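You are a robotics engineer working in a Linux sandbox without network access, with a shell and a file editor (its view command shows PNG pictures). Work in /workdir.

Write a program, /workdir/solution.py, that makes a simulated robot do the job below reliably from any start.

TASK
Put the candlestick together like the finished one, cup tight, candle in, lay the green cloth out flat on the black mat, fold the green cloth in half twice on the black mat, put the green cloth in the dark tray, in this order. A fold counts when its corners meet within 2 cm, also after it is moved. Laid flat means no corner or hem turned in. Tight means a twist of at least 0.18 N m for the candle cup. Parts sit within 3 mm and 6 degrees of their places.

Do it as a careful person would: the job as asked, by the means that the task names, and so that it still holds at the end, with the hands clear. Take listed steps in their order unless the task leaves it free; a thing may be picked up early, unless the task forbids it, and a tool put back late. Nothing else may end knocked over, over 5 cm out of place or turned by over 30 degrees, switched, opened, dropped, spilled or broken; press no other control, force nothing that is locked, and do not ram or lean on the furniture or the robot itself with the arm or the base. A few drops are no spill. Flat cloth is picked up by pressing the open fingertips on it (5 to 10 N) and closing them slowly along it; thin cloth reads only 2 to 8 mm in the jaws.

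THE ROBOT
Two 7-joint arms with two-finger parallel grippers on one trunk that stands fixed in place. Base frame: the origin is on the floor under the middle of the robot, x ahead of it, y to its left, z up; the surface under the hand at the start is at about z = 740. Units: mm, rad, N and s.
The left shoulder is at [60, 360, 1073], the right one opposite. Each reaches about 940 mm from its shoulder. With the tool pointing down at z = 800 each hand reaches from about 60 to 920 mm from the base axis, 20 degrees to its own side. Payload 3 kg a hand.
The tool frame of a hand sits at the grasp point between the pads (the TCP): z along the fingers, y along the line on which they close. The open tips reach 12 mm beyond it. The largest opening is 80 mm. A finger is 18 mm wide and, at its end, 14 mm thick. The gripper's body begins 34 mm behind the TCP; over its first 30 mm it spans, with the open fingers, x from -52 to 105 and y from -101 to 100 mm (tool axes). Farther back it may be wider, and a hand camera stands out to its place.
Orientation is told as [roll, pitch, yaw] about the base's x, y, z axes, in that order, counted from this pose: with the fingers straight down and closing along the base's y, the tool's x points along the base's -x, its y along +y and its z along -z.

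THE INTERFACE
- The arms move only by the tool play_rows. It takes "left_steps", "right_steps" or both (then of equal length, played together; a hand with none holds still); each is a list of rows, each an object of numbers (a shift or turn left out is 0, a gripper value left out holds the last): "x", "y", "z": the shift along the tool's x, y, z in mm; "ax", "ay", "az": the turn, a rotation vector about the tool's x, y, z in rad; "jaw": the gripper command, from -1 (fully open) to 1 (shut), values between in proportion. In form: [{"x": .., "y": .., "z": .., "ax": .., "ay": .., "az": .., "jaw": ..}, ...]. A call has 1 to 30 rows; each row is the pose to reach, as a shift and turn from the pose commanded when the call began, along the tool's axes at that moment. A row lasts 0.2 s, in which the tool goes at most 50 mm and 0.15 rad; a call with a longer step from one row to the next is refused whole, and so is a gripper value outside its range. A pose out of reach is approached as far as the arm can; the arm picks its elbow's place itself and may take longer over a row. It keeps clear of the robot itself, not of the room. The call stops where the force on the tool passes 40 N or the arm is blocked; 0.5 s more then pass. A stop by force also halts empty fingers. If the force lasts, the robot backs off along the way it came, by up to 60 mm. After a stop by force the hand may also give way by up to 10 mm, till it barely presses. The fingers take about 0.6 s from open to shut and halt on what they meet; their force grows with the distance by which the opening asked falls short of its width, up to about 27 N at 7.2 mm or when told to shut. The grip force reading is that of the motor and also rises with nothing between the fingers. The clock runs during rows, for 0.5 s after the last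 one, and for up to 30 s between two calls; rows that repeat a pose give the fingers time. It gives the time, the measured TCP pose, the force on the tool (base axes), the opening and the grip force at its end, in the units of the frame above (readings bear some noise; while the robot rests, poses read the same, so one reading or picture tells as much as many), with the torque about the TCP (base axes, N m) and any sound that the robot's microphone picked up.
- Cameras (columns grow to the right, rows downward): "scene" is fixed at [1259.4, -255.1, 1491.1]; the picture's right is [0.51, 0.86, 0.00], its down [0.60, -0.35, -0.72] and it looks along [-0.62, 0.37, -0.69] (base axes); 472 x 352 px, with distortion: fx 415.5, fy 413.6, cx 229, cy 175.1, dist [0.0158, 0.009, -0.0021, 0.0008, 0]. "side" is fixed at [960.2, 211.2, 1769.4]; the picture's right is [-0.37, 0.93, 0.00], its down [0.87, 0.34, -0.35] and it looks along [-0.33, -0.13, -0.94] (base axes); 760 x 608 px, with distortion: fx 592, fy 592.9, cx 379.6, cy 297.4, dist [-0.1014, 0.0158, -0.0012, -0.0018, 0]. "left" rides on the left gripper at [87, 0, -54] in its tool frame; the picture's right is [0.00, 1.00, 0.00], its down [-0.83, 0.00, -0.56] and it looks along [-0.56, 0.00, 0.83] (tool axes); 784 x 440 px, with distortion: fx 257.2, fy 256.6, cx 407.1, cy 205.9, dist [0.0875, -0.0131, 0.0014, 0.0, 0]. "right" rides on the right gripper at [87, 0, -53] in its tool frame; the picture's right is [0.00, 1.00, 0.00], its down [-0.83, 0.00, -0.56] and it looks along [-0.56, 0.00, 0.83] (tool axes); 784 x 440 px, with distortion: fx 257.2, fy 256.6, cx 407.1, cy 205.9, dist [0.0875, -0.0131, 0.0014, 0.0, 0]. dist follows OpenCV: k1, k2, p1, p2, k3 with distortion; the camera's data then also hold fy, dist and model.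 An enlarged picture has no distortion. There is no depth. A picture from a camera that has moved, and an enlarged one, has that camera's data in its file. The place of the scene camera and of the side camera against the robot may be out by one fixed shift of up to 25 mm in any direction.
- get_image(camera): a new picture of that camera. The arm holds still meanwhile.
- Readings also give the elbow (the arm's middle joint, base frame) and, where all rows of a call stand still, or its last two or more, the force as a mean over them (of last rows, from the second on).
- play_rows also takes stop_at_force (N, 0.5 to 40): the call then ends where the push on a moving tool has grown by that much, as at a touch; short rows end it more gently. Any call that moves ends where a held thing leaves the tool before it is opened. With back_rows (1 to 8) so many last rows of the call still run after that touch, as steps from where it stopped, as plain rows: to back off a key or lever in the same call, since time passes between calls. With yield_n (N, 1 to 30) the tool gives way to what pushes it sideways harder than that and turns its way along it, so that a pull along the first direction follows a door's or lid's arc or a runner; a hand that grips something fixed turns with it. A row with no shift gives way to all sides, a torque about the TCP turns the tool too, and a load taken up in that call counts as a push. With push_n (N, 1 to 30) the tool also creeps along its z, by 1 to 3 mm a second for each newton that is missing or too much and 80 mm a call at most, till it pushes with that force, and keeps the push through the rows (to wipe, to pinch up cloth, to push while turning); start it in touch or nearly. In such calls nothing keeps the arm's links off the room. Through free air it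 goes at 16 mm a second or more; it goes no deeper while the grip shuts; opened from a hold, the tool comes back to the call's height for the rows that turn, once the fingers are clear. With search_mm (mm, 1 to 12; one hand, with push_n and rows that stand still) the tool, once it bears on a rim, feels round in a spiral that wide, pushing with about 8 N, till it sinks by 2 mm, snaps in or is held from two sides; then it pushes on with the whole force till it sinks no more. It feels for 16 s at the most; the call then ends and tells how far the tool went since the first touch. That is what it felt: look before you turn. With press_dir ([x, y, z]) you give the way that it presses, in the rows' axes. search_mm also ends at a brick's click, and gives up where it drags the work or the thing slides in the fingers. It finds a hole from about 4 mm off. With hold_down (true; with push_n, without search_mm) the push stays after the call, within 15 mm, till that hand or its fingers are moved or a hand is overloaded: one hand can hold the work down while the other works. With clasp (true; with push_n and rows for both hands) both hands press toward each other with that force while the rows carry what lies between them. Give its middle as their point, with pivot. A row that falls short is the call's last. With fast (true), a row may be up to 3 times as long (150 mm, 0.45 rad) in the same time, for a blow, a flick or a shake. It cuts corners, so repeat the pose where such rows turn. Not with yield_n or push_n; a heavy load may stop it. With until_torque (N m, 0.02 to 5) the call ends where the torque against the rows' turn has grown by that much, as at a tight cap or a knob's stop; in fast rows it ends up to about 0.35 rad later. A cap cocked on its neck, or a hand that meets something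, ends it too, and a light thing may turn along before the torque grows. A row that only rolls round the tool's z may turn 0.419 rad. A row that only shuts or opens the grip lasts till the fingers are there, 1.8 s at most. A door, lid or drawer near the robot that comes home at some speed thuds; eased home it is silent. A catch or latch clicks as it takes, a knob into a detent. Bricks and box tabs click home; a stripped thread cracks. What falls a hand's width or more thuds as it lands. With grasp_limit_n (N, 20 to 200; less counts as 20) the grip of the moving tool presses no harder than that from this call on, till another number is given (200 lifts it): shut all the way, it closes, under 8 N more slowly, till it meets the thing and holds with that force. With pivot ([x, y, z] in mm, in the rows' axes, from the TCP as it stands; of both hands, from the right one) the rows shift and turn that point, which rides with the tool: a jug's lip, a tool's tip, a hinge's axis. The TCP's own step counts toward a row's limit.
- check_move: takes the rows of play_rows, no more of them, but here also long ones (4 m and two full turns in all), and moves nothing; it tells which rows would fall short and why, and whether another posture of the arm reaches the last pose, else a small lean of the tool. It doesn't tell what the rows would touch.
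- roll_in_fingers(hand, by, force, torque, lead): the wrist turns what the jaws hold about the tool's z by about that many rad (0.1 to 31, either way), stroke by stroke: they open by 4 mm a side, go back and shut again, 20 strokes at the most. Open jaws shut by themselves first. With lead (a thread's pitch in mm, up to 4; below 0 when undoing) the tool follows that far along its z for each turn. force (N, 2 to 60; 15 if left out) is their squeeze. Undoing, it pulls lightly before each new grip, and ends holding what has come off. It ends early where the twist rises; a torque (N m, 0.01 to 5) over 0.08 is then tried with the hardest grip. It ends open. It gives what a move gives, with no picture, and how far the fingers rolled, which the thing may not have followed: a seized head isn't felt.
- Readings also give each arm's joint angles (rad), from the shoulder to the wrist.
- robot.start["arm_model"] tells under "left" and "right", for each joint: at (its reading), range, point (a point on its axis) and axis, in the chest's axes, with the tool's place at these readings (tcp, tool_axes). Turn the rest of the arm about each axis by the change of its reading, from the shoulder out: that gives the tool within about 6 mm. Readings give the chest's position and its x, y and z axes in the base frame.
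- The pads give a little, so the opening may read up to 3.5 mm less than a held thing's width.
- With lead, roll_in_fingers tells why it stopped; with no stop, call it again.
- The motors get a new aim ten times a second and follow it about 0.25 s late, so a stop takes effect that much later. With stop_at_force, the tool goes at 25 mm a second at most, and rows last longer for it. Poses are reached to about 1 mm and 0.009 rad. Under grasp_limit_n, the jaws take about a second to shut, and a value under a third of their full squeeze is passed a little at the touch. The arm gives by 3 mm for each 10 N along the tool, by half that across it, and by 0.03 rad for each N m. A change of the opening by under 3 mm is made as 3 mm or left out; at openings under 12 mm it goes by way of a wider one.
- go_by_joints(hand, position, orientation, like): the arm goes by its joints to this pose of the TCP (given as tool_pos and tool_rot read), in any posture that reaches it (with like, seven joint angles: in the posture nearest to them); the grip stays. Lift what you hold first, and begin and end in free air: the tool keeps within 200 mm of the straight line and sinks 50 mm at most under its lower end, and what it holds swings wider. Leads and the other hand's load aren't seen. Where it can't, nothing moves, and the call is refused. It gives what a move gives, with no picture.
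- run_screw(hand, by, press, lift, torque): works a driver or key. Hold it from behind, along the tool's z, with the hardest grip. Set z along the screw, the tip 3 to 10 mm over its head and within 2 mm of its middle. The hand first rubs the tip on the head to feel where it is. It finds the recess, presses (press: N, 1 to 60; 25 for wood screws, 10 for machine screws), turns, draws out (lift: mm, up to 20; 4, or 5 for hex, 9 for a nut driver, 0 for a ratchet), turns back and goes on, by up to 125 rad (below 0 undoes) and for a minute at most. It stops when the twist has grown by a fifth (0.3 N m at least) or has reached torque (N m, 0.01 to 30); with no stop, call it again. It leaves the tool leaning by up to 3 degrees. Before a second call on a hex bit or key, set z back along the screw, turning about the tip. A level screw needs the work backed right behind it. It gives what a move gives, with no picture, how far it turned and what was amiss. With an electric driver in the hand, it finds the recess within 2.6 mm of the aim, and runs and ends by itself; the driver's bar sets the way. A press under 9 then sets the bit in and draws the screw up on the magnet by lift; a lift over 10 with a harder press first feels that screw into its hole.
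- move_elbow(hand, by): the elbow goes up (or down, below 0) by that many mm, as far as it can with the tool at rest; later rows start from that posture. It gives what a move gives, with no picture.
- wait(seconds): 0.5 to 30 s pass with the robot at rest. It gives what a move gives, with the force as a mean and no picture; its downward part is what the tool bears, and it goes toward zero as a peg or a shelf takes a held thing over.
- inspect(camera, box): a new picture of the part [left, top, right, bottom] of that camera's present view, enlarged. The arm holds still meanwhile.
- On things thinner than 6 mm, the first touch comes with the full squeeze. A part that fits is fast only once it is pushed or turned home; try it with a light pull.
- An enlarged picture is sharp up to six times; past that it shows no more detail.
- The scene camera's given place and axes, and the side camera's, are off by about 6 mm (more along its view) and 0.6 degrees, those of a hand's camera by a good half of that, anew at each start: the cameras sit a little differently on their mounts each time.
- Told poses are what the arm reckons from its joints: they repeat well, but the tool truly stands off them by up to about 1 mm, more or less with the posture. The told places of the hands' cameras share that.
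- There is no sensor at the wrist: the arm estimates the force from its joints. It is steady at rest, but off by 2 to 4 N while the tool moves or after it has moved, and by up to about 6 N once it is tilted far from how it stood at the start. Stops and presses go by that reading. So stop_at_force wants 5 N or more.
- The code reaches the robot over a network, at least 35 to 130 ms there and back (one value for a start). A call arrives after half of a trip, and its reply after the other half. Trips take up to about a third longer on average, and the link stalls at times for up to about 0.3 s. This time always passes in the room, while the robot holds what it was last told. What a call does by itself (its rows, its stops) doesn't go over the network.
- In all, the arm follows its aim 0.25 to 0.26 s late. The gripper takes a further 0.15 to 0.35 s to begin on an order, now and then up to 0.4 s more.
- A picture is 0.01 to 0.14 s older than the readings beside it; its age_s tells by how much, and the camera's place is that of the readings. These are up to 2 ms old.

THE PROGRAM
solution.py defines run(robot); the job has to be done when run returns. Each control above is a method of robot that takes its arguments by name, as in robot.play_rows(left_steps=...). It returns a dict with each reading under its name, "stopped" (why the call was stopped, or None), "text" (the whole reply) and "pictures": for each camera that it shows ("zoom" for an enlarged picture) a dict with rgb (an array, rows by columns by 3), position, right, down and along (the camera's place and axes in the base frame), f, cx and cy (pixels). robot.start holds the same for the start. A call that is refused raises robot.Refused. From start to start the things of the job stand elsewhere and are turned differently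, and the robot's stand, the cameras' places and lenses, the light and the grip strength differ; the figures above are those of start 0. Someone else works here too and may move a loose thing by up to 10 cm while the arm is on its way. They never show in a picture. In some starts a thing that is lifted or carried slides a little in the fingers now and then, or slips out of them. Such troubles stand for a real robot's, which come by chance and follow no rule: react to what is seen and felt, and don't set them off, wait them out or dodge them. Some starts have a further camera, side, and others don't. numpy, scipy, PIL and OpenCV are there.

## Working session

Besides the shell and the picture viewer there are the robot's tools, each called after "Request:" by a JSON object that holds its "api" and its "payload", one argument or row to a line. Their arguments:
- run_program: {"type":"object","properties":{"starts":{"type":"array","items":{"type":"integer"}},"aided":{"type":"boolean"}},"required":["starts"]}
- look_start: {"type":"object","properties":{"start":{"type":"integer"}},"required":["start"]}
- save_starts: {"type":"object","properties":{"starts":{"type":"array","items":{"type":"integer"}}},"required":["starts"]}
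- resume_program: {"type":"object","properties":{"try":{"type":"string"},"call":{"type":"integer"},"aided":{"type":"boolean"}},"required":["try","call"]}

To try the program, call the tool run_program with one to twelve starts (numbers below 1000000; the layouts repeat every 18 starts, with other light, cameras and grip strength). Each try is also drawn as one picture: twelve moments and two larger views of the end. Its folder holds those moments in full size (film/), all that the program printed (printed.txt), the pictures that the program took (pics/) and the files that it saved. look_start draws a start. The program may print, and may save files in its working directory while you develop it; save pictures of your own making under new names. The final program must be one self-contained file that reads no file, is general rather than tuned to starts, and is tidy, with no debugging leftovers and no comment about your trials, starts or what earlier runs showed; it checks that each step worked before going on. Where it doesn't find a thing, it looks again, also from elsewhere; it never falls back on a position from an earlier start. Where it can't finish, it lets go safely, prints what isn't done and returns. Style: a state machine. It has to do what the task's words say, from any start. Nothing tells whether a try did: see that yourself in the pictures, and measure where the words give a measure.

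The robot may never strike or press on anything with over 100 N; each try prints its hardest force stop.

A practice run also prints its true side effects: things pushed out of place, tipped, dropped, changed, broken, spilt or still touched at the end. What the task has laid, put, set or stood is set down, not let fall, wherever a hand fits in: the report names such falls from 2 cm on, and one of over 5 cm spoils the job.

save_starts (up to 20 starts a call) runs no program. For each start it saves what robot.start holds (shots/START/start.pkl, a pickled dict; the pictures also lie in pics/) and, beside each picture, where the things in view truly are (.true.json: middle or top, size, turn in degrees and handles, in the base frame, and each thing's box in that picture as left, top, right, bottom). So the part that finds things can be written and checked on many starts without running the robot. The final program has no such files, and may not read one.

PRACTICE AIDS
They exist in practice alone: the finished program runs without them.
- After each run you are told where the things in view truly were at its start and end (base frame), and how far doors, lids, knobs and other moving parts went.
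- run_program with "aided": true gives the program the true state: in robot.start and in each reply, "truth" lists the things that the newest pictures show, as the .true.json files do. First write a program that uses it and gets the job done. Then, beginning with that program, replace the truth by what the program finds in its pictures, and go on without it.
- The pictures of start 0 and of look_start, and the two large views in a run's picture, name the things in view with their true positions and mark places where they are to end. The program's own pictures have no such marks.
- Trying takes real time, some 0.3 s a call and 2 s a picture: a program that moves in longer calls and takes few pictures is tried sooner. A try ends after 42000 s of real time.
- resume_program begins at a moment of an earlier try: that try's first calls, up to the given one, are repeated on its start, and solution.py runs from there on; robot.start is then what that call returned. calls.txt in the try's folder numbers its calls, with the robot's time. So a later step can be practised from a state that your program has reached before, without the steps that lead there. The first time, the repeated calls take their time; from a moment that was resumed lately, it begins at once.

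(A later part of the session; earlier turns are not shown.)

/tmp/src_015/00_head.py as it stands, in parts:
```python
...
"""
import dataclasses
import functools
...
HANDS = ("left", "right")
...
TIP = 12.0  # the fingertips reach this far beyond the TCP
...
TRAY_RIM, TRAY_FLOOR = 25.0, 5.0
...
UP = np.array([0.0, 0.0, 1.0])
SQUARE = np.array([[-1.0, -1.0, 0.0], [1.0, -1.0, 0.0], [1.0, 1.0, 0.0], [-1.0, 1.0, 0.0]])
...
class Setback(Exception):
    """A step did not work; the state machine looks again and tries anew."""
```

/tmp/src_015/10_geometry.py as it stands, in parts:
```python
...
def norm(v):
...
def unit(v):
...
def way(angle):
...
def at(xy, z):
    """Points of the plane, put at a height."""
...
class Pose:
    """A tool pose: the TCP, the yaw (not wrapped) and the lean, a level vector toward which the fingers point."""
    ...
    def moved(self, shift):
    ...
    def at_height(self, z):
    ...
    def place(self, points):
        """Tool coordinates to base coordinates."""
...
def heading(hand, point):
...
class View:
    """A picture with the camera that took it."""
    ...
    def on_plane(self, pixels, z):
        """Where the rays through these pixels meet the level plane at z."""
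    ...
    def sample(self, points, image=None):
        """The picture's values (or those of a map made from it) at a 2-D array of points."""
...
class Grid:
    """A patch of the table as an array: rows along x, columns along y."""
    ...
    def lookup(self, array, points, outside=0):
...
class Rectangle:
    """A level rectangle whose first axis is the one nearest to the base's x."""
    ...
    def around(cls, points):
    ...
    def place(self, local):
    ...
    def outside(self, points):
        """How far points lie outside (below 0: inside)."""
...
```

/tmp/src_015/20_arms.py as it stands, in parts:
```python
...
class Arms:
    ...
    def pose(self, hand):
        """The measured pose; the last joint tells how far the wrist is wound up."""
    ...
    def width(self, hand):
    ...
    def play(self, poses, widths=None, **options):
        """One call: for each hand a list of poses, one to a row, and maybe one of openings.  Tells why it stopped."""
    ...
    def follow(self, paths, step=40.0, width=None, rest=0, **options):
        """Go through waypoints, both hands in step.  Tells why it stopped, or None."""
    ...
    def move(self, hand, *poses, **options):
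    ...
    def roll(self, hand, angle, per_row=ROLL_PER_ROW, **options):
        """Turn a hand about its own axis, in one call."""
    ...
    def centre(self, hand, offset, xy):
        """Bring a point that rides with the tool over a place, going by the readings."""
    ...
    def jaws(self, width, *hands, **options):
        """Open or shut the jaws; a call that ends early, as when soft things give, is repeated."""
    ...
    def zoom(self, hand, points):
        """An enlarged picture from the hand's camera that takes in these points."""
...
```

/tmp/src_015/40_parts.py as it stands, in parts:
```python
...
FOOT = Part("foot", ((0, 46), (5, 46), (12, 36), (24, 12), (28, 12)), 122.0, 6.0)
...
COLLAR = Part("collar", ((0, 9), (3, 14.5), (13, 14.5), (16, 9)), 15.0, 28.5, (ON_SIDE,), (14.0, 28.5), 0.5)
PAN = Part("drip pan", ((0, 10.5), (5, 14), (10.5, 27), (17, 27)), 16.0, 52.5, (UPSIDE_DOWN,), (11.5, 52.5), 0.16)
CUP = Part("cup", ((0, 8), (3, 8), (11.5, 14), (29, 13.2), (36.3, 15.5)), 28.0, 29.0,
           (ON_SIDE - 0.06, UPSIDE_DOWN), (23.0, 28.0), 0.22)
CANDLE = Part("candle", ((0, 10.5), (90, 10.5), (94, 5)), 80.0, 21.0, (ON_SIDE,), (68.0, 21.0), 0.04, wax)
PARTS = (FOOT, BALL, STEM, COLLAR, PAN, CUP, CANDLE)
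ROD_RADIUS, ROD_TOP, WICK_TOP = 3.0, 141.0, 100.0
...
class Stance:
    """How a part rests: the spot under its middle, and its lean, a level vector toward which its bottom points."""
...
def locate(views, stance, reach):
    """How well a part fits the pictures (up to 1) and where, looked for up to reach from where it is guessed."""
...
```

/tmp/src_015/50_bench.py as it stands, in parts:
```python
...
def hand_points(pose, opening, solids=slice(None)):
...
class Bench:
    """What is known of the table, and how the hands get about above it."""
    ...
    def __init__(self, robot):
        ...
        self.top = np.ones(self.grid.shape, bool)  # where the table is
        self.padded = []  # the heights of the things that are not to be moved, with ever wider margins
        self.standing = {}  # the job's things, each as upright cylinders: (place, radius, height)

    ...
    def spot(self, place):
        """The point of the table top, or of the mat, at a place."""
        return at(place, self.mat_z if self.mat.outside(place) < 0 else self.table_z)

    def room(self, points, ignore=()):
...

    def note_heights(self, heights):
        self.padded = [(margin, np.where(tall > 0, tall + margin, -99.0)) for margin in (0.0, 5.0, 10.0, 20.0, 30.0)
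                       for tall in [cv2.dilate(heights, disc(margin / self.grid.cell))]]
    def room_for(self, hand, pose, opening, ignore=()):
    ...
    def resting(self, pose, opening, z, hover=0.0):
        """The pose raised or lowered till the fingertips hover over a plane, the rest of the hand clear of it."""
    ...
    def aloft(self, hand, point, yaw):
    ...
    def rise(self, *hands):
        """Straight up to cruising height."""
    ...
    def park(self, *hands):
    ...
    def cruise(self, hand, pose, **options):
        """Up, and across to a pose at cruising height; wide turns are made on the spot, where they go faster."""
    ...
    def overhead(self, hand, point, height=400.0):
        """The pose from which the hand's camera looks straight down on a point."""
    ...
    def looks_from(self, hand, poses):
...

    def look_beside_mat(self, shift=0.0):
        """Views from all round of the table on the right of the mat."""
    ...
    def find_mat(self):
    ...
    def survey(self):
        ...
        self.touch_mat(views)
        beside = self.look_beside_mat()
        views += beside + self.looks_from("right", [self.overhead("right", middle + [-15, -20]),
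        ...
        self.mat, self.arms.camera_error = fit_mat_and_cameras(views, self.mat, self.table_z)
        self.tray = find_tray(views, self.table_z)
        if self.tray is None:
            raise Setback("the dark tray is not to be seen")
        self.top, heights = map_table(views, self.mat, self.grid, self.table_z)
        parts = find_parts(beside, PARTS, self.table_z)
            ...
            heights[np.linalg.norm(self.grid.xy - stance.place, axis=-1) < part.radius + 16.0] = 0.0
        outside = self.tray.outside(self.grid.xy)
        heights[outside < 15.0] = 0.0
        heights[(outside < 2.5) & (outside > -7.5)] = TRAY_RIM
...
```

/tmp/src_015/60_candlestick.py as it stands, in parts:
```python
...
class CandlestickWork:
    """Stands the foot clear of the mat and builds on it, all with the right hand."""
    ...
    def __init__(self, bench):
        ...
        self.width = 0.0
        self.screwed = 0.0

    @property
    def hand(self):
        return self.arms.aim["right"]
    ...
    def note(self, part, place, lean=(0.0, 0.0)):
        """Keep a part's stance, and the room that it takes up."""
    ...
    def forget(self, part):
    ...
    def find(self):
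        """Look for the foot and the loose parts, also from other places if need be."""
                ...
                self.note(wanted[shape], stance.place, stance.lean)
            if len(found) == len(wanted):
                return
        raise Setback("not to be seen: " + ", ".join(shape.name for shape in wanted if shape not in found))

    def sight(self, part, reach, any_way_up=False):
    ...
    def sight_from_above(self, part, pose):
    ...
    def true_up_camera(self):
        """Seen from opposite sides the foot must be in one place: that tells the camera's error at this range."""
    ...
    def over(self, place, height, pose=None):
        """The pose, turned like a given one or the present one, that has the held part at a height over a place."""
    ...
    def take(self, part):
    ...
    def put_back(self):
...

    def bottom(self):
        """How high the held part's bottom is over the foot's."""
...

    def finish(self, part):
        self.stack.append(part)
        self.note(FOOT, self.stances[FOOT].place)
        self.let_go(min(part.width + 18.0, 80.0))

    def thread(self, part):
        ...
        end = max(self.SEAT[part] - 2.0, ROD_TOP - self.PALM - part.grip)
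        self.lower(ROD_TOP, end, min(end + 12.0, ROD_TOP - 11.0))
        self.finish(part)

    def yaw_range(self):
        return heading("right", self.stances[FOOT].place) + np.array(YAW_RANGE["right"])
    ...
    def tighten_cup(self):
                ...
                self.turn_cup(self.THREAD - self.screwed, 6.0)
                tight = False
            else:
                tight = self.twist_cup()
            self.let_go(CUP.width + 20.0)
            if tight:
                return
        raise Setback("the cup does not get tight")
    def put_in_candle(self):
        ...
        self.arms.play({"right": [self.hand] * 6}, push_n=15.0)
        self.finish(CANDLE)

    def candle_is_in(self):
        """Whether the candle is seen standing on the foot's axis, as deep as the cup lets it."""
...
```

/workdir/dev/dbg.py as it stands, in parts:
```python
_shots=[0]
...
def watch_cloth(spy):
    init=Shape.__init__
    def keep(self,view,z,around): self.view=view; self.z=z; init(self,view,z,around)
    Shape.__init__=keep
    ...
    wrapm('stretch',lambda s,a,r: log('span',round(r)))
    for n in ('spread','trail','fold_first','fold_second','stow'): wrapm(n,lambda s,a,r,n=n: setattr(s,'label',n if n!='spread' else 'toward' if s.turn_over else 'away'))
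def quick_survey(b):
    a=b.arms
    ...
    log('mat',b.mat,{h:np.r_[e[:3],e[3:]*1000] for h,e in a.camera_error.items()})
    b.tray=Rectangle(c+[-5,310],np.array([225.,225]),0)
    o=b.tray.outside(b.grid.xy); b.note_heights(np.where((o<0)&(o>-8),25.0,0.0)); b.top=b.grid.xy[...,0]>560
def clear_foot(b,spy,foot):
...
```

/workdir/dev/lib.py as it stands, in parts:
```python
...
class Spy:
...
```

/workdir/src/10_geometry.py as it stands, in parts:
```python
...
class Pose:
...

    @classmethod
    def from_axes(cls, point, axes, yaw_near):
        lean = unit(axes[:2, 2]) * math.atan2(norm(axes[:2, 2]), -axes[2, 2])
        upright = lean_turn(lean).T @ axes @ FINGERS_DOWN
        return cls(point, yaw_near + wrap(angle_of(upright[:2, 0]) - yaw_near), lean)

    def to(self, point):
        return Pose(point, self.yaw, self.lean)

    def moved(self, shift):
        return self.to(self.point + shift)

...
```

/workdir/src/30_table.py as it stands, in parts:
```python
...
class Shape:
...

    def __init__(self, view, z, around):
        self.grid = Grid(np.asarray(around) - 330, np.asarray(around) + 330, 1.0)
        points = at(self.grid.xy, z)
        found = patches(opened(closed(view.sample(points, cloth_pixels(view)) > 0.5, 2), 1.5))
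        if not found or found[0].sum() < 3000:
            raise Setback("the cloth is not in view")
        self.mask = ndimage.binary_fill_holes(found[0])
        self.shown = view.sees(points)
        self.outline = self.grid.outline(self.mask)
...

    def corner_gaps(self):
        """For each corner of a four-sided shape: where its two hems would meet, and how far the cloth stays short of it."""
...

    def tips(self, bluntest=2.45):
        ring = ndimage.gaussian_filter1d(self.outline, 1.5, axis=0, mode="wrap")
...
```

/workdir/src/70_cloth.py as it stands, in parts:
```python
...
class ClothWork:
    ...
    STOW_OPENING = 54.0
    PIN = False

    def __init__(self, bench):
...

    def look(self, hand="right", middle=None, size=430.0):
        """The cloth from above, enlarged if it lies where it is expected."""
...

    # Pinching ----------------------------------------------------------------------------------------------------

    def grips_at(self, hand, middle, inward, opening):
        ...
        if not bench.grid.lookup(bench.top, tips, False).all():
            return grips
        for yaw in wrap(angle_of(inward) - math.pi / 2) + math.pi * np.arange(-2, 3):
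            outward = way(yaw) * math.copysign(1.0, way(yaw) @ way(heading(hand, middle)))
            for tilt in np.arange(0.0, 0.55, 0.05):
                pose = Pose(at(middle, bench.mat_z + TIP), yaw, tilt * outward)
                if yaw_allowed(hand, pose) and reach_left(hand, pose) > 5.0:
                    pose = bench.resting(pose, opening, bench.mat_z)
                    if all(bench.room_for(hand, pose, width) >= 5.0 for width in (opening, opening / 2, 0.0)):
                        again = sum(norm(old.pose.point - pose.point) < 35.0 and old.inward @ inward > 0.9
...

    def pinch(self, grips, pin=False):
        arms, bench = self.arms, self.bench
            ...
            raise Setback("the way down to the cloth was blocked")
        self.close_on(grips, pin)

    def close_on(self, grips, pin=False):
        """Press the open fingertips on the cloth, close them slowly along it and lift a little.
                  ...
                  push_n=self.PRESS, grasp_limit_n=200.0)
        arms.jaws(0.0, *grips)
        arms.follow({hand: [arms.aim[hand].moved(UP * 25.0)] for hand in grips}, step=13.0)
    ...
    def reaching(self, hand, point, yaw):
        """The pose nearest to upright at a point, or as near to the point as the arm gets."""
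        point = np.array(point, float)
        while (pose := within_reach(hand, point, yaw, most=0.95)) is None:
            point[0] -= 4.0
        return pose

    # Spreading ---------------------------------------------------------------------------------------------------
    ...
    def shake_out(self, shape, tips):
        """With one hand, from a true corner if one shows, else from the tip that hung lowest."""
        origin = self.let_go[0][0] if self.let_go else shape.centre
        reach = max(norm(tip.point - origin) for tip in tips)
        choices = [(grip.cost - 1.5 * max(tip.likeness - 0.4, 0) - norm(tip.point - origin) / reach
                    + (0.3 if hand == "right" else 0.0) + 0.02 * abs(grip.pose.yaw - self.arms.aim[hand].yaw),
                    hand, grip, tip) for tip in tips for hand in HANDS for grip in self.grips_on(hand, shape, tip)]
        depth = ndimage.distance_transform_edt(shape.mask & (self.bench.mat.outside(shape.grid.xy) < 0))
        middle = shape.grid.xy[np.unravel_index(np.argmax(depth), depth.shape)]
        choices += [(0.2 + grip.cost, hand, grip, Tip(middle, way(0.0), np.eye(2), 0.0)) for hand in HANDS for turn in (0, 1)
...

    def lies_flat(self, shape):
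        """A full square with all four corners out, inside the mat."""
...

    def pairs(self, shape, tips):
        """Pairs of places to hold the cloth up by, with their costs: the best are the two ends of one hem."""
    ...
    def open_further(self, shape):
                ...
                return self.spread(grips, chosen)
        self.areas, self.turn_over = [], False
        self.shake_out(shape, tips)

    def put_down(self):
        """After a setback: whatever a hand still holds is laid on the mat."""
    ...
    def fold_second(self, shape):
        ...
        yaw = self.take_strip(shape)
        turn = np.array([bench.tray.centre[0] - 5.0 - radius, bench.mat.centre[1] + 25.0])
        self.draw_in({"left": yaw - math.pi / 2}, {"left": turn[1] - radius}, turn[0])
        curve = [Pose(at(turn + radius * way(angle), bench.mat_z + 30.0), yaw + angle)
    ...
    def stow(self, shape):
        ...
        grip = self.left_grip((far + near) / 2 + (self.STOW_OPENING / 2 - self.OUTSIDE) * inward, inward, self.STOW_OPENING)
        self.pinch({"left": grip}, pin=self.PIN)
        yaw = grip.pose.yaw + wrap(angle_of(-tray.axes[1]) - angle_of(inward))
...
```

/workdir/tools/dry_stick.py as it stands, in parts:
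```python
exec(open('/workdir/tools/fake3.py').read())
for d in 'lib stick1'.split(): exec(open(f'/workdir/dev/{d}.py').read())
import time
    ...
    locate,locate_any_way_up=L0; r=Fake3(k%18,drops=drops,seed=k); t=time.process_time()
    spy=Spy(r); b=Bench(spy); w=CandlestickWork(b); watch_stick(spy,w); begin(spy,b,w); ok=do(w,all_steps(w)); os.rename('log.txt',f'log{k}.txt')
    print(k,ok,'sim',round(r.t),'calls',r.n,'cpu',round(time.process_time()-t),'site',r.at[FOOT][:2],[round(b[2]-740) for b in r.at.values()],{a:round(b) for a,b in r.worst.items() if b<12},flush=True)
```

```bash
cd /workdir; python - <<'E'
import re
def sub(path, old, new, count=1):
    s=open(path).read(); assert s.count(old)>=1, (path, old[:60]); 
    if count==1: assert s.count(old)==1, ('many', old[:60])
    open(path,'w').write(s.replace(old,new))

# ---- Shape
p='src/30_table.py'
sub(p,'''    def __init__(self, view, z, around):
        self.grid = Grid(np.asarray(around) - 330, np.asarray(around) + 330, 1.0)
        points = at(self.grid.xy, z)
        found = patches(opened(closed(view.sample(points, cloth_pixels(view)) > 0.5, 2), 1.5))
        if not found or found[0].sum() < 3000:
            raise Setback("the cloth is not in view")
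        self.mask = ndimage.binary_fill_holes(found[0])
        self.shown''','''    @classmethod
    def seen_in(cls, view, z, around):
        """The cloth near a place, or None."""
        grid = Grid(around - 330, around + 330, 1.0)
        found = patches(opened(closed(view.sample(at(grid.xy, z), cloth_pixels(view)) > 0.5, 2), 1.5))
        return cls(view, z, grid, found[0]) if found and found[0].sum() > 3000 else None

    def __init__(self, view, z, grid, mask):
        self.grid, points = grid, at(grid.xy, z)
        self.mask = ndimage.binary_fill_holes(mask)
        self.shown''')
s=open(p).read()
i=s.index('    def corner_gaps(self):'); j=s.index('    def tips(self, bluntest')
s=s[:i]+'''    def meeting_points(self):
        """Taken as four-sided: where its edges would meet, and how far the cloth stays short of each such point."""
        frame, points, gaps = Rectangle.around(self.outline), [], []
        local = frame.local(self.outline)
        for signs in SQUARE[:, :2]:
            inset = frame.size / 2 - local * signs
            edges = []
            for along, across in (inset.T, inset.T[::-1]):
                on_edge = (along > 35.0) & (along < 110.0) & (across < 35.0)
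                edges.append(np.polyfit(along[on_edge], across[on_edge], 1) if on_edge.sum() > 10 else np.zeros(2))
            (slope, start), (other_slope, other_start) = edges
            meeting = np.linalg.lstsq([[-slope, 1.0], [1.0, -other_slope]], [start, other_start], rcond=None)[0]
            points.append(frame.place((frame.size / 2 - meeting) * signs))
            gaps.append((inset - meeting).sum(1).min() / math.sqrt(2))
        return np.array(points), np.array(gaps)

    def misfit(self, size):
        """By how many mm the outline departs from a rectangle of this size, in its sides, corners or area."""
        points, gaps = self.meeting_points()
        sides = np.linalg.norm(points - np.roll(points, -1, 0), axis=1)
        return max(np.abs(sides - np.tile(size, 2)).max(), 1.6 * gaps.max(),
                   1.5 * abs(self.area - math.prod(size)) / sum(size))

'''+s[j:]
open(p,'w').write(s)

# ---- Bench
p='src/50_bench.py'
sub(p,'''        self.padded = []  # the heights of the things that are not to be moved, with ever wider margins
''','''        self.heights = np.zeros(self.grid.shape)  # of the things that are not to be moved
        self.padded = []  # the same and the tray's rim, with ever wider margins
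''')
sub(p,'''        """The point of the table top, or of the mat, at a place."""
        return at(place, self.mat_z if self.mat.outside(place) < 0 else self.table_z)
''','''        """The point of the table top, the mat or the tray's floor at a place."""
        if self.tray.outside(place) < 0:
            return at(place, self.table_z + TRAY_FLOOR)
        return at(place, self.mat_z if self.mat.outside(place) < 0 else self.table_z)
''')
sub(p,'''    def note_heights(self, heights):
        self.padded''','''    def note_tray(self, tray):
        self.tray, outside = tray, tray.outside(self.grid.xy)
        heights = np.where((outside < 2.5) & (outside > -7.5), TRAY_RIM, self.heights)
        self.padded''')
sub(p,'''        self.tray = find_tray(views, self.table_z)
        if self.tray is None:
            raise Setback("the dark tray is not to be seen")
''','''        tray = find_tray(views, self.table_z)
        if tray is None:
            raise Setback("the dark tray is not to be seen")
''')
s=open(p).read()
i=s.index('        outside = self.tray.outside(self.grid.xy)\n        heights[outside < 15.0]')
s=s[:i]+'''        heights[tray.outside(self.grid.xy) < 15.0] = 0.0
        self.heights = np.where(heights > 180.0, 280.0, heights)
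        self.note_tray(tray)
        return parts

    def check_tray(self):
        """See from where the left hand is whether the tray is still in its place, and follow it if not."""
        seen = find_tray([self.arms.look("left")], self.table_z)
        if seen is None or norm(seen.centre - self.tray.centre) > 15.0:
            above = self.overhead("left", (seen or self.tray).centre)
            self.note_tray(find_tray(self.looks_from("left", [above]), self.table_z) or self.tray)
'''
open(p,'w').write(s)

# ---- cloth
p='src/70_cloth.py'
sub(p,'    PIN = False\n','')
s=open(p).read()
i=s.index('    def look(self, hand="right"'); j=s.index('    # Pinching ---')
s=s[:i]+'''    def seen_from(self, hand, middle, size=None):
        """The cloth in a picture from above a place, enlarged to a square of the given size; None if it does not show."""
        bench, z = self.bench, self.bench.mat_z + 4.0
        bench.park(*(other for other in HANDS if other != hand))
        bench.cruise(hand, bench.overhead(hand, middle - [15.0, 0.0], 400.0 if size else 470.0), width=80.0)
        view = self.arms.zoom(hand, at(middle, z) + size / 2 * SQUARE) if size else self.arms.look(hand)
        return Shape.seen_in(view, z, middle)

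    def look(self, hand, middle, size):
        """The cloth from above: enlarged if it lies where it is expected, else wherever wider views show it."""
        shape = self.seen_from(hand, middle, size)
        if shape and shape.whole:
            return shape
        for hand, middle in ((hand, (middle + shape.centre) / 2 - [10.0, 0.0] if shape else middle),
                             ("left", self.bench.tray.centre), ("right", self.bench.mat.centre - [100.0, 200.0])):
            if shape := self.seen_from(hand, middle):
                return shape
        raise Setback("the green cloth is not to be seen")

'''+s[j:]
open(p,'w').write(s)
sub(p,'''            return grips
        for yaw in wrap''','''            return grips
        ground = max(bench.spot(tip)[2] for tip in tips)
        for yaw in wrap''')
sub(p,'pose = Pose(at(middle, bench.mat_z + TIP), yaw, tilt * outward)','pose = Pose(at(middle, ground + TIP), yaw, tilt * outward)')
sub(p,'pose = bench.resting(pose, opening, bench.mat_z)\n                    if all','pose = bench.resting(pose, opening, ground)\n                    if all')
sub(p,'def pinch(self, grips, pin=False):','def pinch(self, grips):')
sub(p,'self.close_on(grips, pin)','self.close_on(grips)')
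s=open(p).read()
i=s.index('    def close_on(self, grips, pin=False):'); j=s.index('        arms.jaws(0.0, *grips)')
s=s[:i]+'''    def close_on(self, grips):
        """Press the open fingertips on the cloth, close them slowly along it and lift a little."""
        arms = self.arms
        arms.follow({hand: [grip.pose.moved(UP * 5.0)] for hand, grip in grips.items()}, step=10.0)
        shares = np.array([1.0, 1.0, 1.0, 1.0, 0.75, 0.5, 0.0])
        arms.play({hand: [arms.aim[hand]] * len(shares) for hand in grips},
                  {hand: shares * grip.opening for hand, grip in grips.items()}, push_n=self.PRESS, grasp_limit_n=200.0)
'''+s[j:]
open(p,'w').write(s)
sub(p,'''            point[0] -= 4.0
        return pose
''','''            point[0] -= 4.0
        return pose.at_height(max(point[2], self.bench.resting(pose, 0.0, self.bench.mat_z + 3.0).point[2]))
''')
sub(p,'''        """The pose nearest to upright at a point, or as near to the point as the arm gets."""''','''        """The pose nearest to upright at a point, or as near to the point as the arm gets with the hand off the mat."""''')
sub(p,'''        """With one hand, from a true corner if one shows, else from the tip that hung lowest."""
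        origin = self.let_go[0][0] if self.let_go else shape.centre
        reach = max(norm(tip.point - origin) for tip in tips)
''','''        """With one hand: from a true corner if one shows, else from the tip that hung lowest, else from the middle."""
        self.areas, self.turn_over = [], False
        origin = self.let_go[0][0] if self.let_go else shape.centre
        reach = max((norm(tip.point - origin) for tip in tips), default=0.0)
''')
sub(p,'''        depth = ndimage.distance_transform_edt(shape.mask & (self.bench.mat.outside(shape.grid.xy) < 0))
''','''        free = self.bench.grid.lookup(self.bench.top & (self.bench.padded[2][1] < 0), shape.grid.xy, False)
        depth = ndimage.distance_transform_edt(shape.mask & free)
''')
sub(p,'''        self.areas, self.turn_over = [], False
        self.shake_out(shape, tips)
''','''        self.shake_out(shape, tips)
''')
s=open(p).read()
i=s.index('    def lies_flat(self, shape):'); j=s.index('    def pairs(self, shape, tips):')
s=s[:i]+s[j:]
i=s.index('    def put_down(self):')
s=s[:i]+'''    def smooth(self, shape, corners, layers):
        """Stroke these corners outward with shut fingers and press them down, for they keep a curl otherwise."""
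        arms, bench = self.arms, self.bench
        points = shape.meeting_points()[0][corners]
        for hand, side in (("right", -1), ("left", 1)):
            mine = points[side * (points[:, 1] - bench.mat.centre[1]) > 0]
            for number, corner in enumerate(mine):
                inward, ground = unit(shape.centre - corner), bench.spot(corner)[2]
                end = self.reaching(hand, at(corner + 14.0 * inward, ground + TIP), heading(hand, corner) - side * 3.0)
                end = bench.resting(end.moved(at(-TIP * end.lean, 0.0)), 0.0, ground, 3.0 + 2.0 * layers)
                start = end.moved(at(45.0 * inward, 0.0))
                if number == 0:
                    bench.park(*(other for other in HANDS if other != hand))
                    bench.cruise(hand, bench.aloft(hand, start.point, start.yaw), width=0.0)
                if min(bench.room_for(hand, pose, 0.0) for pose in (start, end)) >= 4.0:
                    if (arms.move(hand, start.moved(UP * 45.0)) or arms.move(hand, start, end, step=12.0)
                            or arms.play({hand: [arms.aim[hand]] * 4}, push_n=self.PRESS)):
                        raise Setback("the way to a corner of the cloth was blocked")
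                    arms.move(hand, end.moved(UP * 45.0), step=25.0)

'''+s[i:]
s=s.replace('self.pinch({"left": grip}, pin=self.PIN)','self.pinch({"left": grip})')
s=s.replace('''        turn = np.array([bench.tray.centre[0] - 5.0 - radius, bench.mat.centre[1] + 25.0])
''','''        turn = bench.mat.centre + [np.clip(bench.tray.centre[0] - bench.mat.centre[0], -15.0, 45.0) - 5.0 - radius, 25.0]
''')
open(p,'w').write(s)
E
cat > src/90_job.py <<'E'
# ---------------------------------------------------------------------------------------------------------------
# The state machine
# ---------------------------------------------------------------------------------------------------------------

class State(enum.IntEnum):
    SURVEY = enum.auto()
    STAND_FOOT = enum.auto()
    THREAD_PART = enum.auto()
    SET_ON_CUP = enum.auto()
    TIGHTEN_CUP = enum.auto()
    PUT_IN_CANDLE = enum.auto()
    JUDGE_CANDLESTICK = enum.auto()
    FIND_PARTS = enum.auto()  # after a setback with the candlestick
    JUDGE_OPEN_CLOTH = enum.auto()
    SPREAD = enum.auto()
    SMOOTH = enum.auto()
    FOLD_FIRST = enum.auto()
    JUDGE_STRIP = enum.auto()
    FOLD_SECOND = enum.auto()
    JUDGE_PACKET = enum.auto()
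    STOW = enum.auto()
    UNFOLD = enum.auto()  # after a fold that is not good enough
    PUT_CLOTH_DOWN = enum.auto()  # after a setback with the cloth
    END = enum.auto()


class Job:
    """Each state is the method of its name: it does one step, checks it and tells the next state."""

    STEPS = ("put the candlestick together", "lay the green cloth out flat", "fold the green cloth twice",
             "put the green cloth in the dark tray")
    MOST_SETBACKS = 10  # in any one state
    TIME_LIMIT = 2600.0
    SIZES = ((292.0, 292.0), (150.0, 296.0), (152.0, 152.0))  # of the cloth's outline after no, one and two folds
    SLACK = (11.0, 13.0, 14.0)  # by how much each may be off
    LOOSE_CORNERS = ([0, 1, 2, 3], [0, 3], [0])

    def __init__(self, robot):
        self.robot = robot
        self.bench = Bench(robot)
        self.stick = CandlestickWork(self.bench)
        self.cloth = ClothWork(self.bench)
        self.steps_done = 0
        self.setbacks = collections.Counter()
        self.shape = None  # the cloth as last seen
        self.folds = 0
        self.stowed = False
        self.smoothed = False
        self.near_misses = 0  # how often the cloth lay open but not quite flat

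    def run(self):
        state = State.SURVEY
        while state is not State.END:
            if state in (State.SPREAD, State.UNFOLD, State.FIND_PARTS) and self.clock > self.TIME_LIMIT:
                break
            state = self.attempt(state)
        self.let_go()
        if self.steps_done < len(self.STEPS):
            print("Not done: " + "; ".join(self.STEPS[self.steps_done:]) + ".")

    @property
    def clock(self):
        return self.bench.arms.reading["clock"]

    def attempt(self, state):
        """Run a state.  A refused move, or a picture that makes no sense, counts as a setback too."""
        try:
            return getattr(self, state.name.lower())()
        except (Setback, self.robot.Refused, ValueError, IndexError) as trouble:
            print(f"{state.name}: {trouble}")
            self.setbacks[state] += 1
            if self.setbacks[state] > self.MOST_SETBACKS:
                return State.END
            if state is State.SURVEY:
                return state
            return State.FIND_PARTS if state <= State.FIND_PARTS else State.PUT_CLOTH_DOWN

    def let_go(self):
        """Set down what is still held and take the hands clear."""
        if self.stick.held:
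            self.attempt(State.FIND_PARTS)
        elif self.steps_done:
            self.attempt(State.PUT_CLOTH_DOWN)
        with contextlib.suppress(self.robot.Refused):
            self.bench.park(*HANDS)

    # The candlestick ---------------------------------------------------------------------------------------------

    def survey(self):
        stances = self.bench.survey(20.0 * self.setbacks[State.SURVEY] * way(2.4 * self.setbacks[State.SURVEY]))
        for part, stance in stances.items():
            self.stick.note(part, stance.place, stance.lean)
        return State.STAND_FOOT if len(stances) == len(PARTS) else State.FIND_PARTS

    def next_on_candlestick(self):
        stick = self.stick
        if not stick.foot_stands_clear():
            return State.STAND_FOOT
        if PAN not in stick.stack:
            return State.THREAD_PART
        if CUP not in stick.stack:
            return State.SET_ON_CUP
        if not stick.tight:
            return State.TIGHTEN_CUP
        return State.JUDGE_CANDLESTICK if CANDLE in stick.stack else State.PUT_IN_CANDLE

    def stand_foot(self):
        self.stick.stand_foot()
        return self.next_on_candlestick()

    def thread_part(self):
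        self.stick.thread(PARTS[1 + len(self.stick.stack)])
        return self.next_on_candlestick()

    def set_on_cup(self):
        self.stick.set_on_cup()
        return self.next_on_candlestick()

    def tighten_cup(self):
        self.stick.tighten_cup()
        return self.next_on_candlestick()

    def put_in_candle(self):
        self.stick.put_in_candle()
        return self.next_on_candlestick()

    def judge_candlestick(self):
        self.stick.check_candle()
        self.steps_done = 1
        return State.JUDGE_OPEN_CLOTH

    def find_parts(self):
        self.stick.put_back()
        self.stick.find()
        return self.next_on_candlestick()

    # The cloth ---------------------------------------------------------------------------------------------------

    def judge_cloth(self):
        return (State.JUDGE_OPEN_CLOTH, State.JUDGE_STRIP, State.JUDGE_PACKET)[self.folds]

    def excess(self):
        """By how much the cloth's outline is farther off its due size than it may be."""
        return self.shape.misfit(self.SIZES[self.folds]) - self.SLACK[self.folds]

    def lies_on(self, ground, margin):
        return ground.outside(self.shape.outline).max() < margin

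    def judge_open_cloth(self):
        self.shape = self.cloth.look("right", self.bench.mat.centre, 430.0)
        if self.excess() > 20.0 or not self.lies_on(self.bench.mat, 2.0):
            return State.SPREAD
        if not self.smoothed:
            return State.SMOOTH
        if self.excess() > min(1.5 * self.near_misses, 7.0):
            self.near_misses += 1
            return State.SPREAD
        self.steps_done = 2
        return State.FOLD_FIRST

    def spread(self):
        self.smoothed = False
        self.cloth.open_further(self.shape)
        return State.JUDGE_OPEN_CLOTH

    def smooth(self):
        self.smoothed = True
        self.cloth.smooth(self.shape, self.LOOSE_CORNERS[self.folds], 2 ** self.folds)
        return self.judge_cloth()

    def fold_first(self):
        self.cloth.fold_first(self.shape)
        self.folds, self.smoothed = 1, False
        return State.JUDGE_STRIP

    def judge_strip(self):
        self.shape = self.cloth.look("left", self.bench.mat.centre + [-60.0, 0.0], 360.0)
        if self.excess() < 20.0 and not self.smoothed:
            return State.SMOOTH
        return State.FOLD_SECOND if self.excess() < 0.0 and self.lies_on(self.bench.mat, 2.0) else State.UNFOLD

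    def fold_second(self):
        self.cloth.fold_second(self.shape)
        self.folds, self.smoothed = 2, False
        return State.JUDGE_PACKET

    def judge_packet(self):
        bench = self.bench
        self.shape = self.cloth.look("left", bench.tray.centre if self.stowed else bench.mat.centre + [-10.0, 70.0], 280.0)
        bench.check_tray()
        if self.excess() < 20.0 and not self.smoothed:
            return State.SMOOTH
        if self.excess() > 0.0:
            return State.UNFOLD
        if self.lies_on(bench.tray, -6.0):
            self.steps_done = 4
            return State.END
        self.steps_done = 3
        return State.STOW if self.lies_on(bench.mat, 2.0) else State.UNFOLD

    def stow(self):
        self.cloth.stow(self.shape)
        self.stowed, self.smoothed = True, False
        return State.JUDGE_PACKET

    def unfold(self):
        self.steps_done, self.folds, self.stowed, self.smoothed = 1, 0, False, False
        self.cloth.shake_out(self.shape, [])
        return State.JUDGE_OPEN_CLOTH

    def put_cloth_down(self):
        self.cloth.put_down()
        return self.judge_cloth()


def run(robot):
    Job(robot).run()
E
sed -i 's/^import dataclasses$/import collections\nimport contextlib\nimport dataclasses\nimport enum/' src/00_head.py; python tools/build.py
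```

```text
2377 lines
```

```bash
cd /workdir; cat > /tmp/sub.py <<'E'
def sub(path, old, new):
    s=open(path).read(); assert s.count(old)==1, (path, s.count(old), old[:70])
    open(path,'w').write(s.replace(old,new))
def between(path, a, b, new):
    s=open(path).read(); i=s.index(a); j=s.index(b,i) if b else len(s)
    open(path,'w').write(s[:i]+new+s[j:])
E
cp /tmp/sub.py tools/sub.py; python - <<'E'
exec(open('/workdir/tools/sub.py').read())
p='src/50_bench.py'
sub(p,'''    def survey(self):
        """Find the mat, the tray and all that stands about, and how the cameras sit.  Gives the parts' stances."""
        self.rise(*HANDS)
        views = self.find_mat()
        middle = self.mat.centre
''','''    def survey(self, shift):
        """Find the mat, the tray and all that stands about, and how the cameras sit.  Gives the parts' stances."""
        self.rise(*HANDS)
        views = self.find_mat()
        middle = self.mat.centre + shift
''')
sub(p,'beside = self.look_beside_mat()','beside = self.look_beside_mat(shift)')
sub(p,'def look_beside_mat(self, shift=0.0):','def look_beside_mat(self, shift):')
p='src/60_candlestick.py'
sub(p,'''        self.screwed = 0.0

    @property
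    def hand''','''        self.over_foot = None  # the part that would land on the foot if it slipped now
        self.foot_placed = False
        self.screwed = 0.0
        self.tight = False

    @property
    def hand''')
sub(p,'''            if len(found) == len(wanted):
                return
        raise Setback("not to be seen: " + ", ".join(shape.name for shape in wanted if shape not in found))
''','''            missing = [part for shape, part in wanted.items() if shape not in found]
            if not missing:
                self.over_foot = None
                return
        if missing != [self.over_foot]:
            raise Setback("not to be seen: " + ", ".join(part.name for part in missing))
        self.seat(self.over_foot)
''')
between(p,'    def stand_foot(self):','    def bottom(self):','''    def suits_foot(self, place, room=15.0):
        """Whether the finished candlestick would be out of the way of the work on the mat, with room round it."""
        bench = self.bench
        poses = [Pose(at(place, bench.table_z + 140.0), yaw) for yaw in np.arange(0.0, 6.2, 0.7)]
        return (bench.mat.outside(place) > 155.0 + 5.0 * room and place[1] < bench.mat.centre[1]
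                and all(bench.room_for("right", pose, 50.0, (FOOT.name,)) >= room for pose in poses))

    def foot_stands_clear(self):
        """Once the collar is on, the foot cannot be carried by its rod any more and has to do where it is."""
        return self.foot_placed and (COLLAR in self.stack or self.suits_foot(self.stances[FOOT].place, 4.0))

    def stand_foot(self):
        self.take(FOOT)
        self.set_down(suits=self.suits_foot, wish=self.bench.mat.centre + [-150.0, -480.0], enough=20.0)
        self.true_up_camera()
        self.foot_placed = True

''')
sub(p,'''        arms = self.arms
        self.sight_from_above(FOOT, self.over(''','''        arms, self.over_foot = self.arms, self.held
        self.sight_from_above(FOOT, self.over(''')
sub(p,'''    def finish(self, part):
        self.stack.append(part)
        self.note(FOOT, self.stances[FOOT].place)
        self.let_go(min(part.width + 18.0, 80.0))
''','''    def seat(self, part):
        """From now on the part belongs to the foot."""
        self.forget(part)
        self.stack.append(part)
        self.held = self.over_foot = None
        self.note(FOOT, self.stances[FOOT].place)
''')
sub(p,'''        self.lower(ROD_TOP, end, min(end + 12.0, ROD_TOP - 11.0))
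        self.finish(part)
''','''        self.lower(ROD_TOP, end, min(end + 12.0, ROD_TOP - 11.0))
        self.seat(part)
        self.let_go(part.width + 18.0)
''')
sub(p,'''        self.screwed = 0.0
        self.turn_cup(2 * math.pi, self.PRESS)
        self.finish(CUP)
''','''        self.seat(CUP)
        self.turn_cup(2 * math.pi, self.PRESS)
        self.let_go(CUP.width + 18.0)
''')
sub(p,'''                tight = False
            else:
                tight = self.twist_cup()
            self.let_go(CUP.width + 20.0)
            if tight:
''','''            else:
                self.tight = self.twist_cup()
            self.let_go(CUP.width + 20.0)
            if self.tight:
''')
sub(p,'''        self.finish(CANDLE)
''','''        self.seat(CANDLE)
        self.let_go(CANDLE.width + 18.0)
''')
between(p,'    def candle_is_in(self):',None,'''    def check_candle(self):
        """The candle must be seen standing on the foot's axis, as deep as the cup lets it."""
        hidden = self.SEAT[CUP] + CUP.height - self.SEAT[CANDLE]
        profile = tuple((max(height - hidden, 0.0), radius) for height, radius in CANDLE.profile)
        for yaw in (self.hand.yaw, 0.0, 1.5):
            self.sight_from_above(FOOT, Pose(self.stances[FOOT].spot + self.bench.CRUISE * UP, yaw))
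            seated = Stance(dataclasses.replace(CANDLE, profile=profile),
                            self.stances[FOOT].spot + (self.SEAT[CANDLE] + hidden) * UP)
            fit, seen = locate([self.arms.zoom("right", seated.points.reshape(-1, 1, 3) + 12.0 * SQUARE)], seated, 8.0)
            if fit > 0.4 and norm(seen.place - seated.place) < 4.5:
                return
        self.over_foot = self.stack.pop()
        raise Setback("the candle does not stand in the cup")
''')
E
cat > dev/full.py <<'E'
def cloth_report(job,spy,label):
    s=job.shape; t=spy.truth.get('green cloth',{}); P,g=s.meeting_points(); sides=np.linalg.norm(P-np.roll(P,-1,0),axis=1)
    log('MEAS',json.dumps(dict(label=label,n=spy.n,shot=_shots[0],t=spy.clock,folds=job.folds,sides=sides.round(1).tolist(),gaps=g.round(1).tolist(),area=round(s.area),pts=P.round(1).tolist(),misfit=round(s.misfit(job.SIZES[job.folds]),1),corners=t.get('own_corners'),open=t.get('lies_open'))))
import json
def watched(robot):
    spy=Spy(robot); job=Job(spy); watch_stick(spy,job.stick); watch_cloth(spy); last=['']
    def hook(name):
        f=getattr(job,name)
        def g():
            log('STATE',name,'t',spy.clock,'rt',round(_time.time()-_T0))
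            try: r=f()
            except Exception as e:
                log('SETBACK',name,e,'' if isinstance(e,Setback) else _tb.format_exc()); last[0]='setback'; raise
            if name=='survey': b=job.bench; log('mat',b.mat,{h:np.r_[e[:3],e[3:]*1000] for h,e in b.arms.camera_error.items()}); log('table',b.table_z,b.tray)
            if name in('judge_open_cloth','judge_strip','judge_packet'): cloth_report(job,spy,last[0])
            elif name!='put_cloth_down': last[0]=name if name!='spread' else 'trail' if not job.cloth.areas else 'toward' if job.cloth.turn_over else 'away'
            job.cloth.label=last[0]
            return r
        setattr(job,name,g)
    for s in State:
        if s is not State.END: hook(s.name.lower())
    return spy,job
def run(robot):
    spy,job=watched(robot); attempt=job.attempt; wins=[0]
    def again(state):
        new=attempt(state); rt=_time.time()-_T0
        if new is State.END and job.steps_done==4:
            log('JOB DONE',spy.clock); print('DONE',spy.clock)
            if rt<BUDGET-1800: job.near_misses=0; return State.UNFOLD
        if new in(State.SPREAD,State.UNFOLD) and rt>BUDGET: return State.END
        return new
    job.attempt=again
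    try: job.run()
    except Exception: log(_tb.format_exc()); print(_tb.format_exc()[-300:])
BUDGET=8000
E
python - <<'E'
exec(open('/workdir/tools/sub.py').read())
p='/workdir/dev/dbg.py'
sub(p,"    def keep(self,view,z,around): self.view=view; self.z=z; init(self,view,z,around)","    def keep(self,view,z,*a): self.view=view; self.z=z; init(self,view,z,*a)")
sub(p,"    for n in ('spread','trail','fold_first','fold_second','stow'): wrapm(n,lambda s,a,r,n=n: setattr(s,'label',n if n!='spread' else 'toward' if s.turn_over else 'away'))\n","    wrapm('close_on',lambda s,a,r: log('closed',{h:(s.arms.width(h),s.arms.reading[h+'_gripper_force']) for h in a[0]}))\n")
sub(p,"    b.tray=Rectangle(c+[-5,310],np.array([225.,225]),0)\n    o=b.tray.outside(b.grid.xy); b.note_heights(np.where((o<0)&(o>-8),25.0,0.0)); b.top","    b.note_tray(Rectangle(c+[-5,310],np.array([225.,225]),0)); b.top")
E
python tools/build.py lib dbg stick1 full
```

```text
2555 lines
```

```bash
cd /workdir; cat > tools/dry_job.py <<'E'
# whole job on the stand-in; the cloth is a drawn rectangle that jumps from step to step
exec(open('/workdir/tools/fake3.py').read())
for d in 'lib dbg stick1 full'.split(): exec(open(f'/workdir/dev/{d}.py').read())
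import time
class Fake4(Fake3):
    clothy=False; V=0
    def put(s,x,y,a,b,t=0.03): s.rect=Rectangle(np.array([x,y+s.dy],float),np.array([a,b],float),t)
    def play_rows(s,**k):
        if not s.clothy: r=super().play_rows(**k)
        else:
            s.held=2.5; r=Fake.play_rows(s,**k); b=s.job.bench
            for h in HANDS:
                if h+'_steps' in k:
                    P=s.P[h]; w=r[h+'_width']; z=hand_points(P,w)[:,2].min()-742; room=b.room_for(h,P,w)
                    if s.V or z<-1 or room<4: print('  ',h[0],P.point.round(),round(P.yaw,2),P.lean,'w',round(w),'low',round(z),'room',round(room))
        r['clock']=round(s.t,1); return r
    def render(s,h,box=None):
        c=super().render(h,box); v=View(c,h); im=c['rgb']; yy,xx=np.mgrid[:440,:784]; G=v.on_plane(np.c_[xx.ravel(),yy.ravel()],746.).reshape(440,784,3)
        m=s.rect.outside(G)<0; im[m]=(60,150,100); im[m&((s.rect.local(G)[...,0]+s.rect.size[0]/2)%48.7<9.5)]=(215,215,210); return c
for k in map(int,sys.argv[2:]):
    if os.path.exists('log.txt'): os.remove('log.txt')
    rng=np.random.default_rng(k); drops={} if k<18 else {p:rng.choice(p.falls) for p in rng.choice(np.array(PARTS[1:],object),2,replace=False)}
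    r=Fake4(k%18,drops=drops,seed=k); r.V=int(sys.argv[1])>1; r.put(760,120,120,140,0.5); t=time.process_time()
    spy,job=watched(r); r.job=job; w=job.cloth; w.stretch=lambda *a:262.; seq=iter([(750,90,190,200,.3),(745,80,292,292)]*9); bad=[1]
    def after(name,then):
        f=getattr(w,name)
        def g(*a): r.clothy=True; print('CLOTH',name,round(r.t)); f(*a); then()
        setattr(w,name,g)
    after('open_further',lambda: r.put(*next(seq))); after('fold_first',lambda: r.put(686,85,150,296)); after('smooth',lambda:0)
    after('fold_second',lambda: r.put(750,165,152,152)); after('stow',lambda: r.put(755,392,*((170,175) if bad and bad.pop() else (152,152))))
    sh=w.shake_out; w.shake_out=lambda s,tips:(sh(s,tips),tips or r.put(760,120,150,170,0.5))
    if int(sys.argv[1]):
        job.survey(); job.steps_done=1; r.clothy=True; r.at={p:b+[0,-900,0] for p,b in r.at.items()}; job.bench.standing={'foot':[(np.array([610,-390+r.dy]),46,26),(np.array([610,-390+r.dy]),27,246)]}
        job.survey=lambda:State.JUDGE_OPEN_CLOTH
    job.run(); os.rename('log.txt',f'log{k}.txt')
    print(k,job.steps_done,'sim',round(r.t),'calls',r.n,'cpu',round(time.process_time()-t),'site',r.at[FOOT][:2],[round(b[2]-740) for b in r.at.values()],{a:round(b) for a,b in r.worst.items() if b<12},flush=True)
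E
mkdir -p /tmp/w; cd /tmp/w && timeout 500 python /workdir/tools/dry_job.py 0 0 2>&1 | tail -40; grep -c . log0.txt; grep SETBACK -A8 log0.txt | head -40
```

```text
   reach! right [ 868.9 -250.  1058. ] 3.28 [0.1 0. ] -1
CLOTH open_further 310
CLOTH open_further 339
CLOTH smooth 370
CLOTH fold_first 412
CLOTH smooth 442
CLOTH fold_second 470
CLOTH smooth 510
   reach! right [716.2 128.9 843.7] 3.63 [0. 0.] -5
   reach! right [716.2 128.9 808. ] 3.63 [ 0. -0.] -14
   reach! right [716.2 128.9 796.8] 3.63 [ 0. -0.] -15
   reach! right [716.2 128.9 785.5] 3.63 [ 0. -0.] -16
   reach! right [716.2 128.9 774.3] 3.63 [ 0. -0.] -17
   reach! right [716.2 128.9 763. ] 3.63 [ 0. -0.] -18
   reach! right [708.5 120.6 763. ] 3.63 [ 0. -0.] -8
CLOTH stow 528
CLOTH smooth 553
CLOTH open_further 592
CLOTH open_further 621
CLOTH smooth 652
CLOTH fold_first 694
CLOTH smooth 725
CLOTH fold_second 752
CLOTH smooth 793
   reach! right [716.2 128.9 843.7] 3.63 [0. 0.] -5
   reach! right [716.2 128.9 808. ] 3.63 [ 0. -0.] -14
   reach! right [716.2 128.9 796.8] 3.63 [ 0. -0.] -15
   reach! right [716.2 128.9 785.5] 3.63 [ 0. -0.] -16
   reach! right [716.2 128.9 774.3] 3.63 [ 0. -0.] -17
   reach! right [716.2 128.9 763. ] 3.63 [ 0. -0.] -18
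   reach! right [708.5 120.6 763. ] 3.63 [ 0. -0.] -8
CLOTH stow 811
CLOTH smooth 835
0 4 sim 864 calls 514 cpu 58 site [ 605.1 -390.4] [0, 28, 54, 104, 120, 131, 146] {'table': 7, 'candle': 11}
893
```

```bash
cd /workdir; python - <<'E'
exec(open('/workdir/tools/sub.py').read())
sub('src/70_cloth.py','mine = points[side * (points[:, 1] - bench.mat.centre[1]) > 0]','mine = points[side * (points[:, 1] - bench.mat.centre[1] + 70.0) > 0]')
E
cd /tmp/w && timeout 500 python /workdir/tools/dry_job.py 0 21 2>&1 | tail -30; grep SETBACK -A3 log21.txt | cut -c1-200 | head -20; cd /workdir; python tools/build.py lib dbg stick1 full
```

```text
THREAD_PART: the stem slipped out of the fingers
SET_ON_CUP: the cup slipped out of the fingers
   dropped askew cup 1.7707963267948967
CLOTH open_further 512
CLOTH open_further 542
CLOTH smooth 572
CLOTH fold_first 614
CLOTH smooth 644
CLOTH fold_second 671
CLOTH smooth 712
CLOTH stow 723
CLOTH smooth 748
CLOTH open_further 779
CLOTH open_further 810
CLOTH smooth 841
CLOTH fold_first 883
CLOTH smooth 913
CLOTH fold_second 940
CLOTH smooth 981
CLOTH stow 993
CLOTH smooth 1017
21 4 sim 1046 calls 622 cpu 95 site [ 605.  -289.9] [0, 28, 54, 104, 120, 131, 146] {'table': 6, 'cup': 12}
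SETBACK thread_part the stem slipped out of the fingers 
STATE find_parts t 84.6 rt 17
  #77 play_rows {} t=85.4 rt=17 |r n1 [np.float64(724.0752765752765), np.float64(-202.93771043771042), np.float64(861.4)] [np.float64(0.0), np.float64(0.0), np.float64(-1.3980373239354464)] F[0, 0, 0]
  #78 play_rows {} t=87.0 rt=17 |r n5 [np.float64(724.0752765752765), np.float64(-202.93771043771042), np.float64(1060.0)] [np.float64(0.0), np.float64(0.0), np.float64(-1.3980373239354464)] F[0, 0, 0
--
SETBACK set_on_cup the cup slipped out of the fingers 
STATE find_parts t 259.8 rt 41
  #228 play_rows {} t=260.6 rt=41 |r n1 [np.float64(754.1296296296297), np.float64(-148.05555555555554), np.float64(867.5)] [np.float64(0.0), np.float64(0.0), np.float64(2.9189214786750326)] F[0, 0, 0
  #229 play_rows {} t=262.2 rt=41 |r n5 [np.float64(754.1296296296297), np.float64(-148.05555555555554), np.float64(1060.0)] [np.float64(0.0), np.float64(0.0), np.float64(2.9189214786750326)] F[0, 0, 
2555 lines
```

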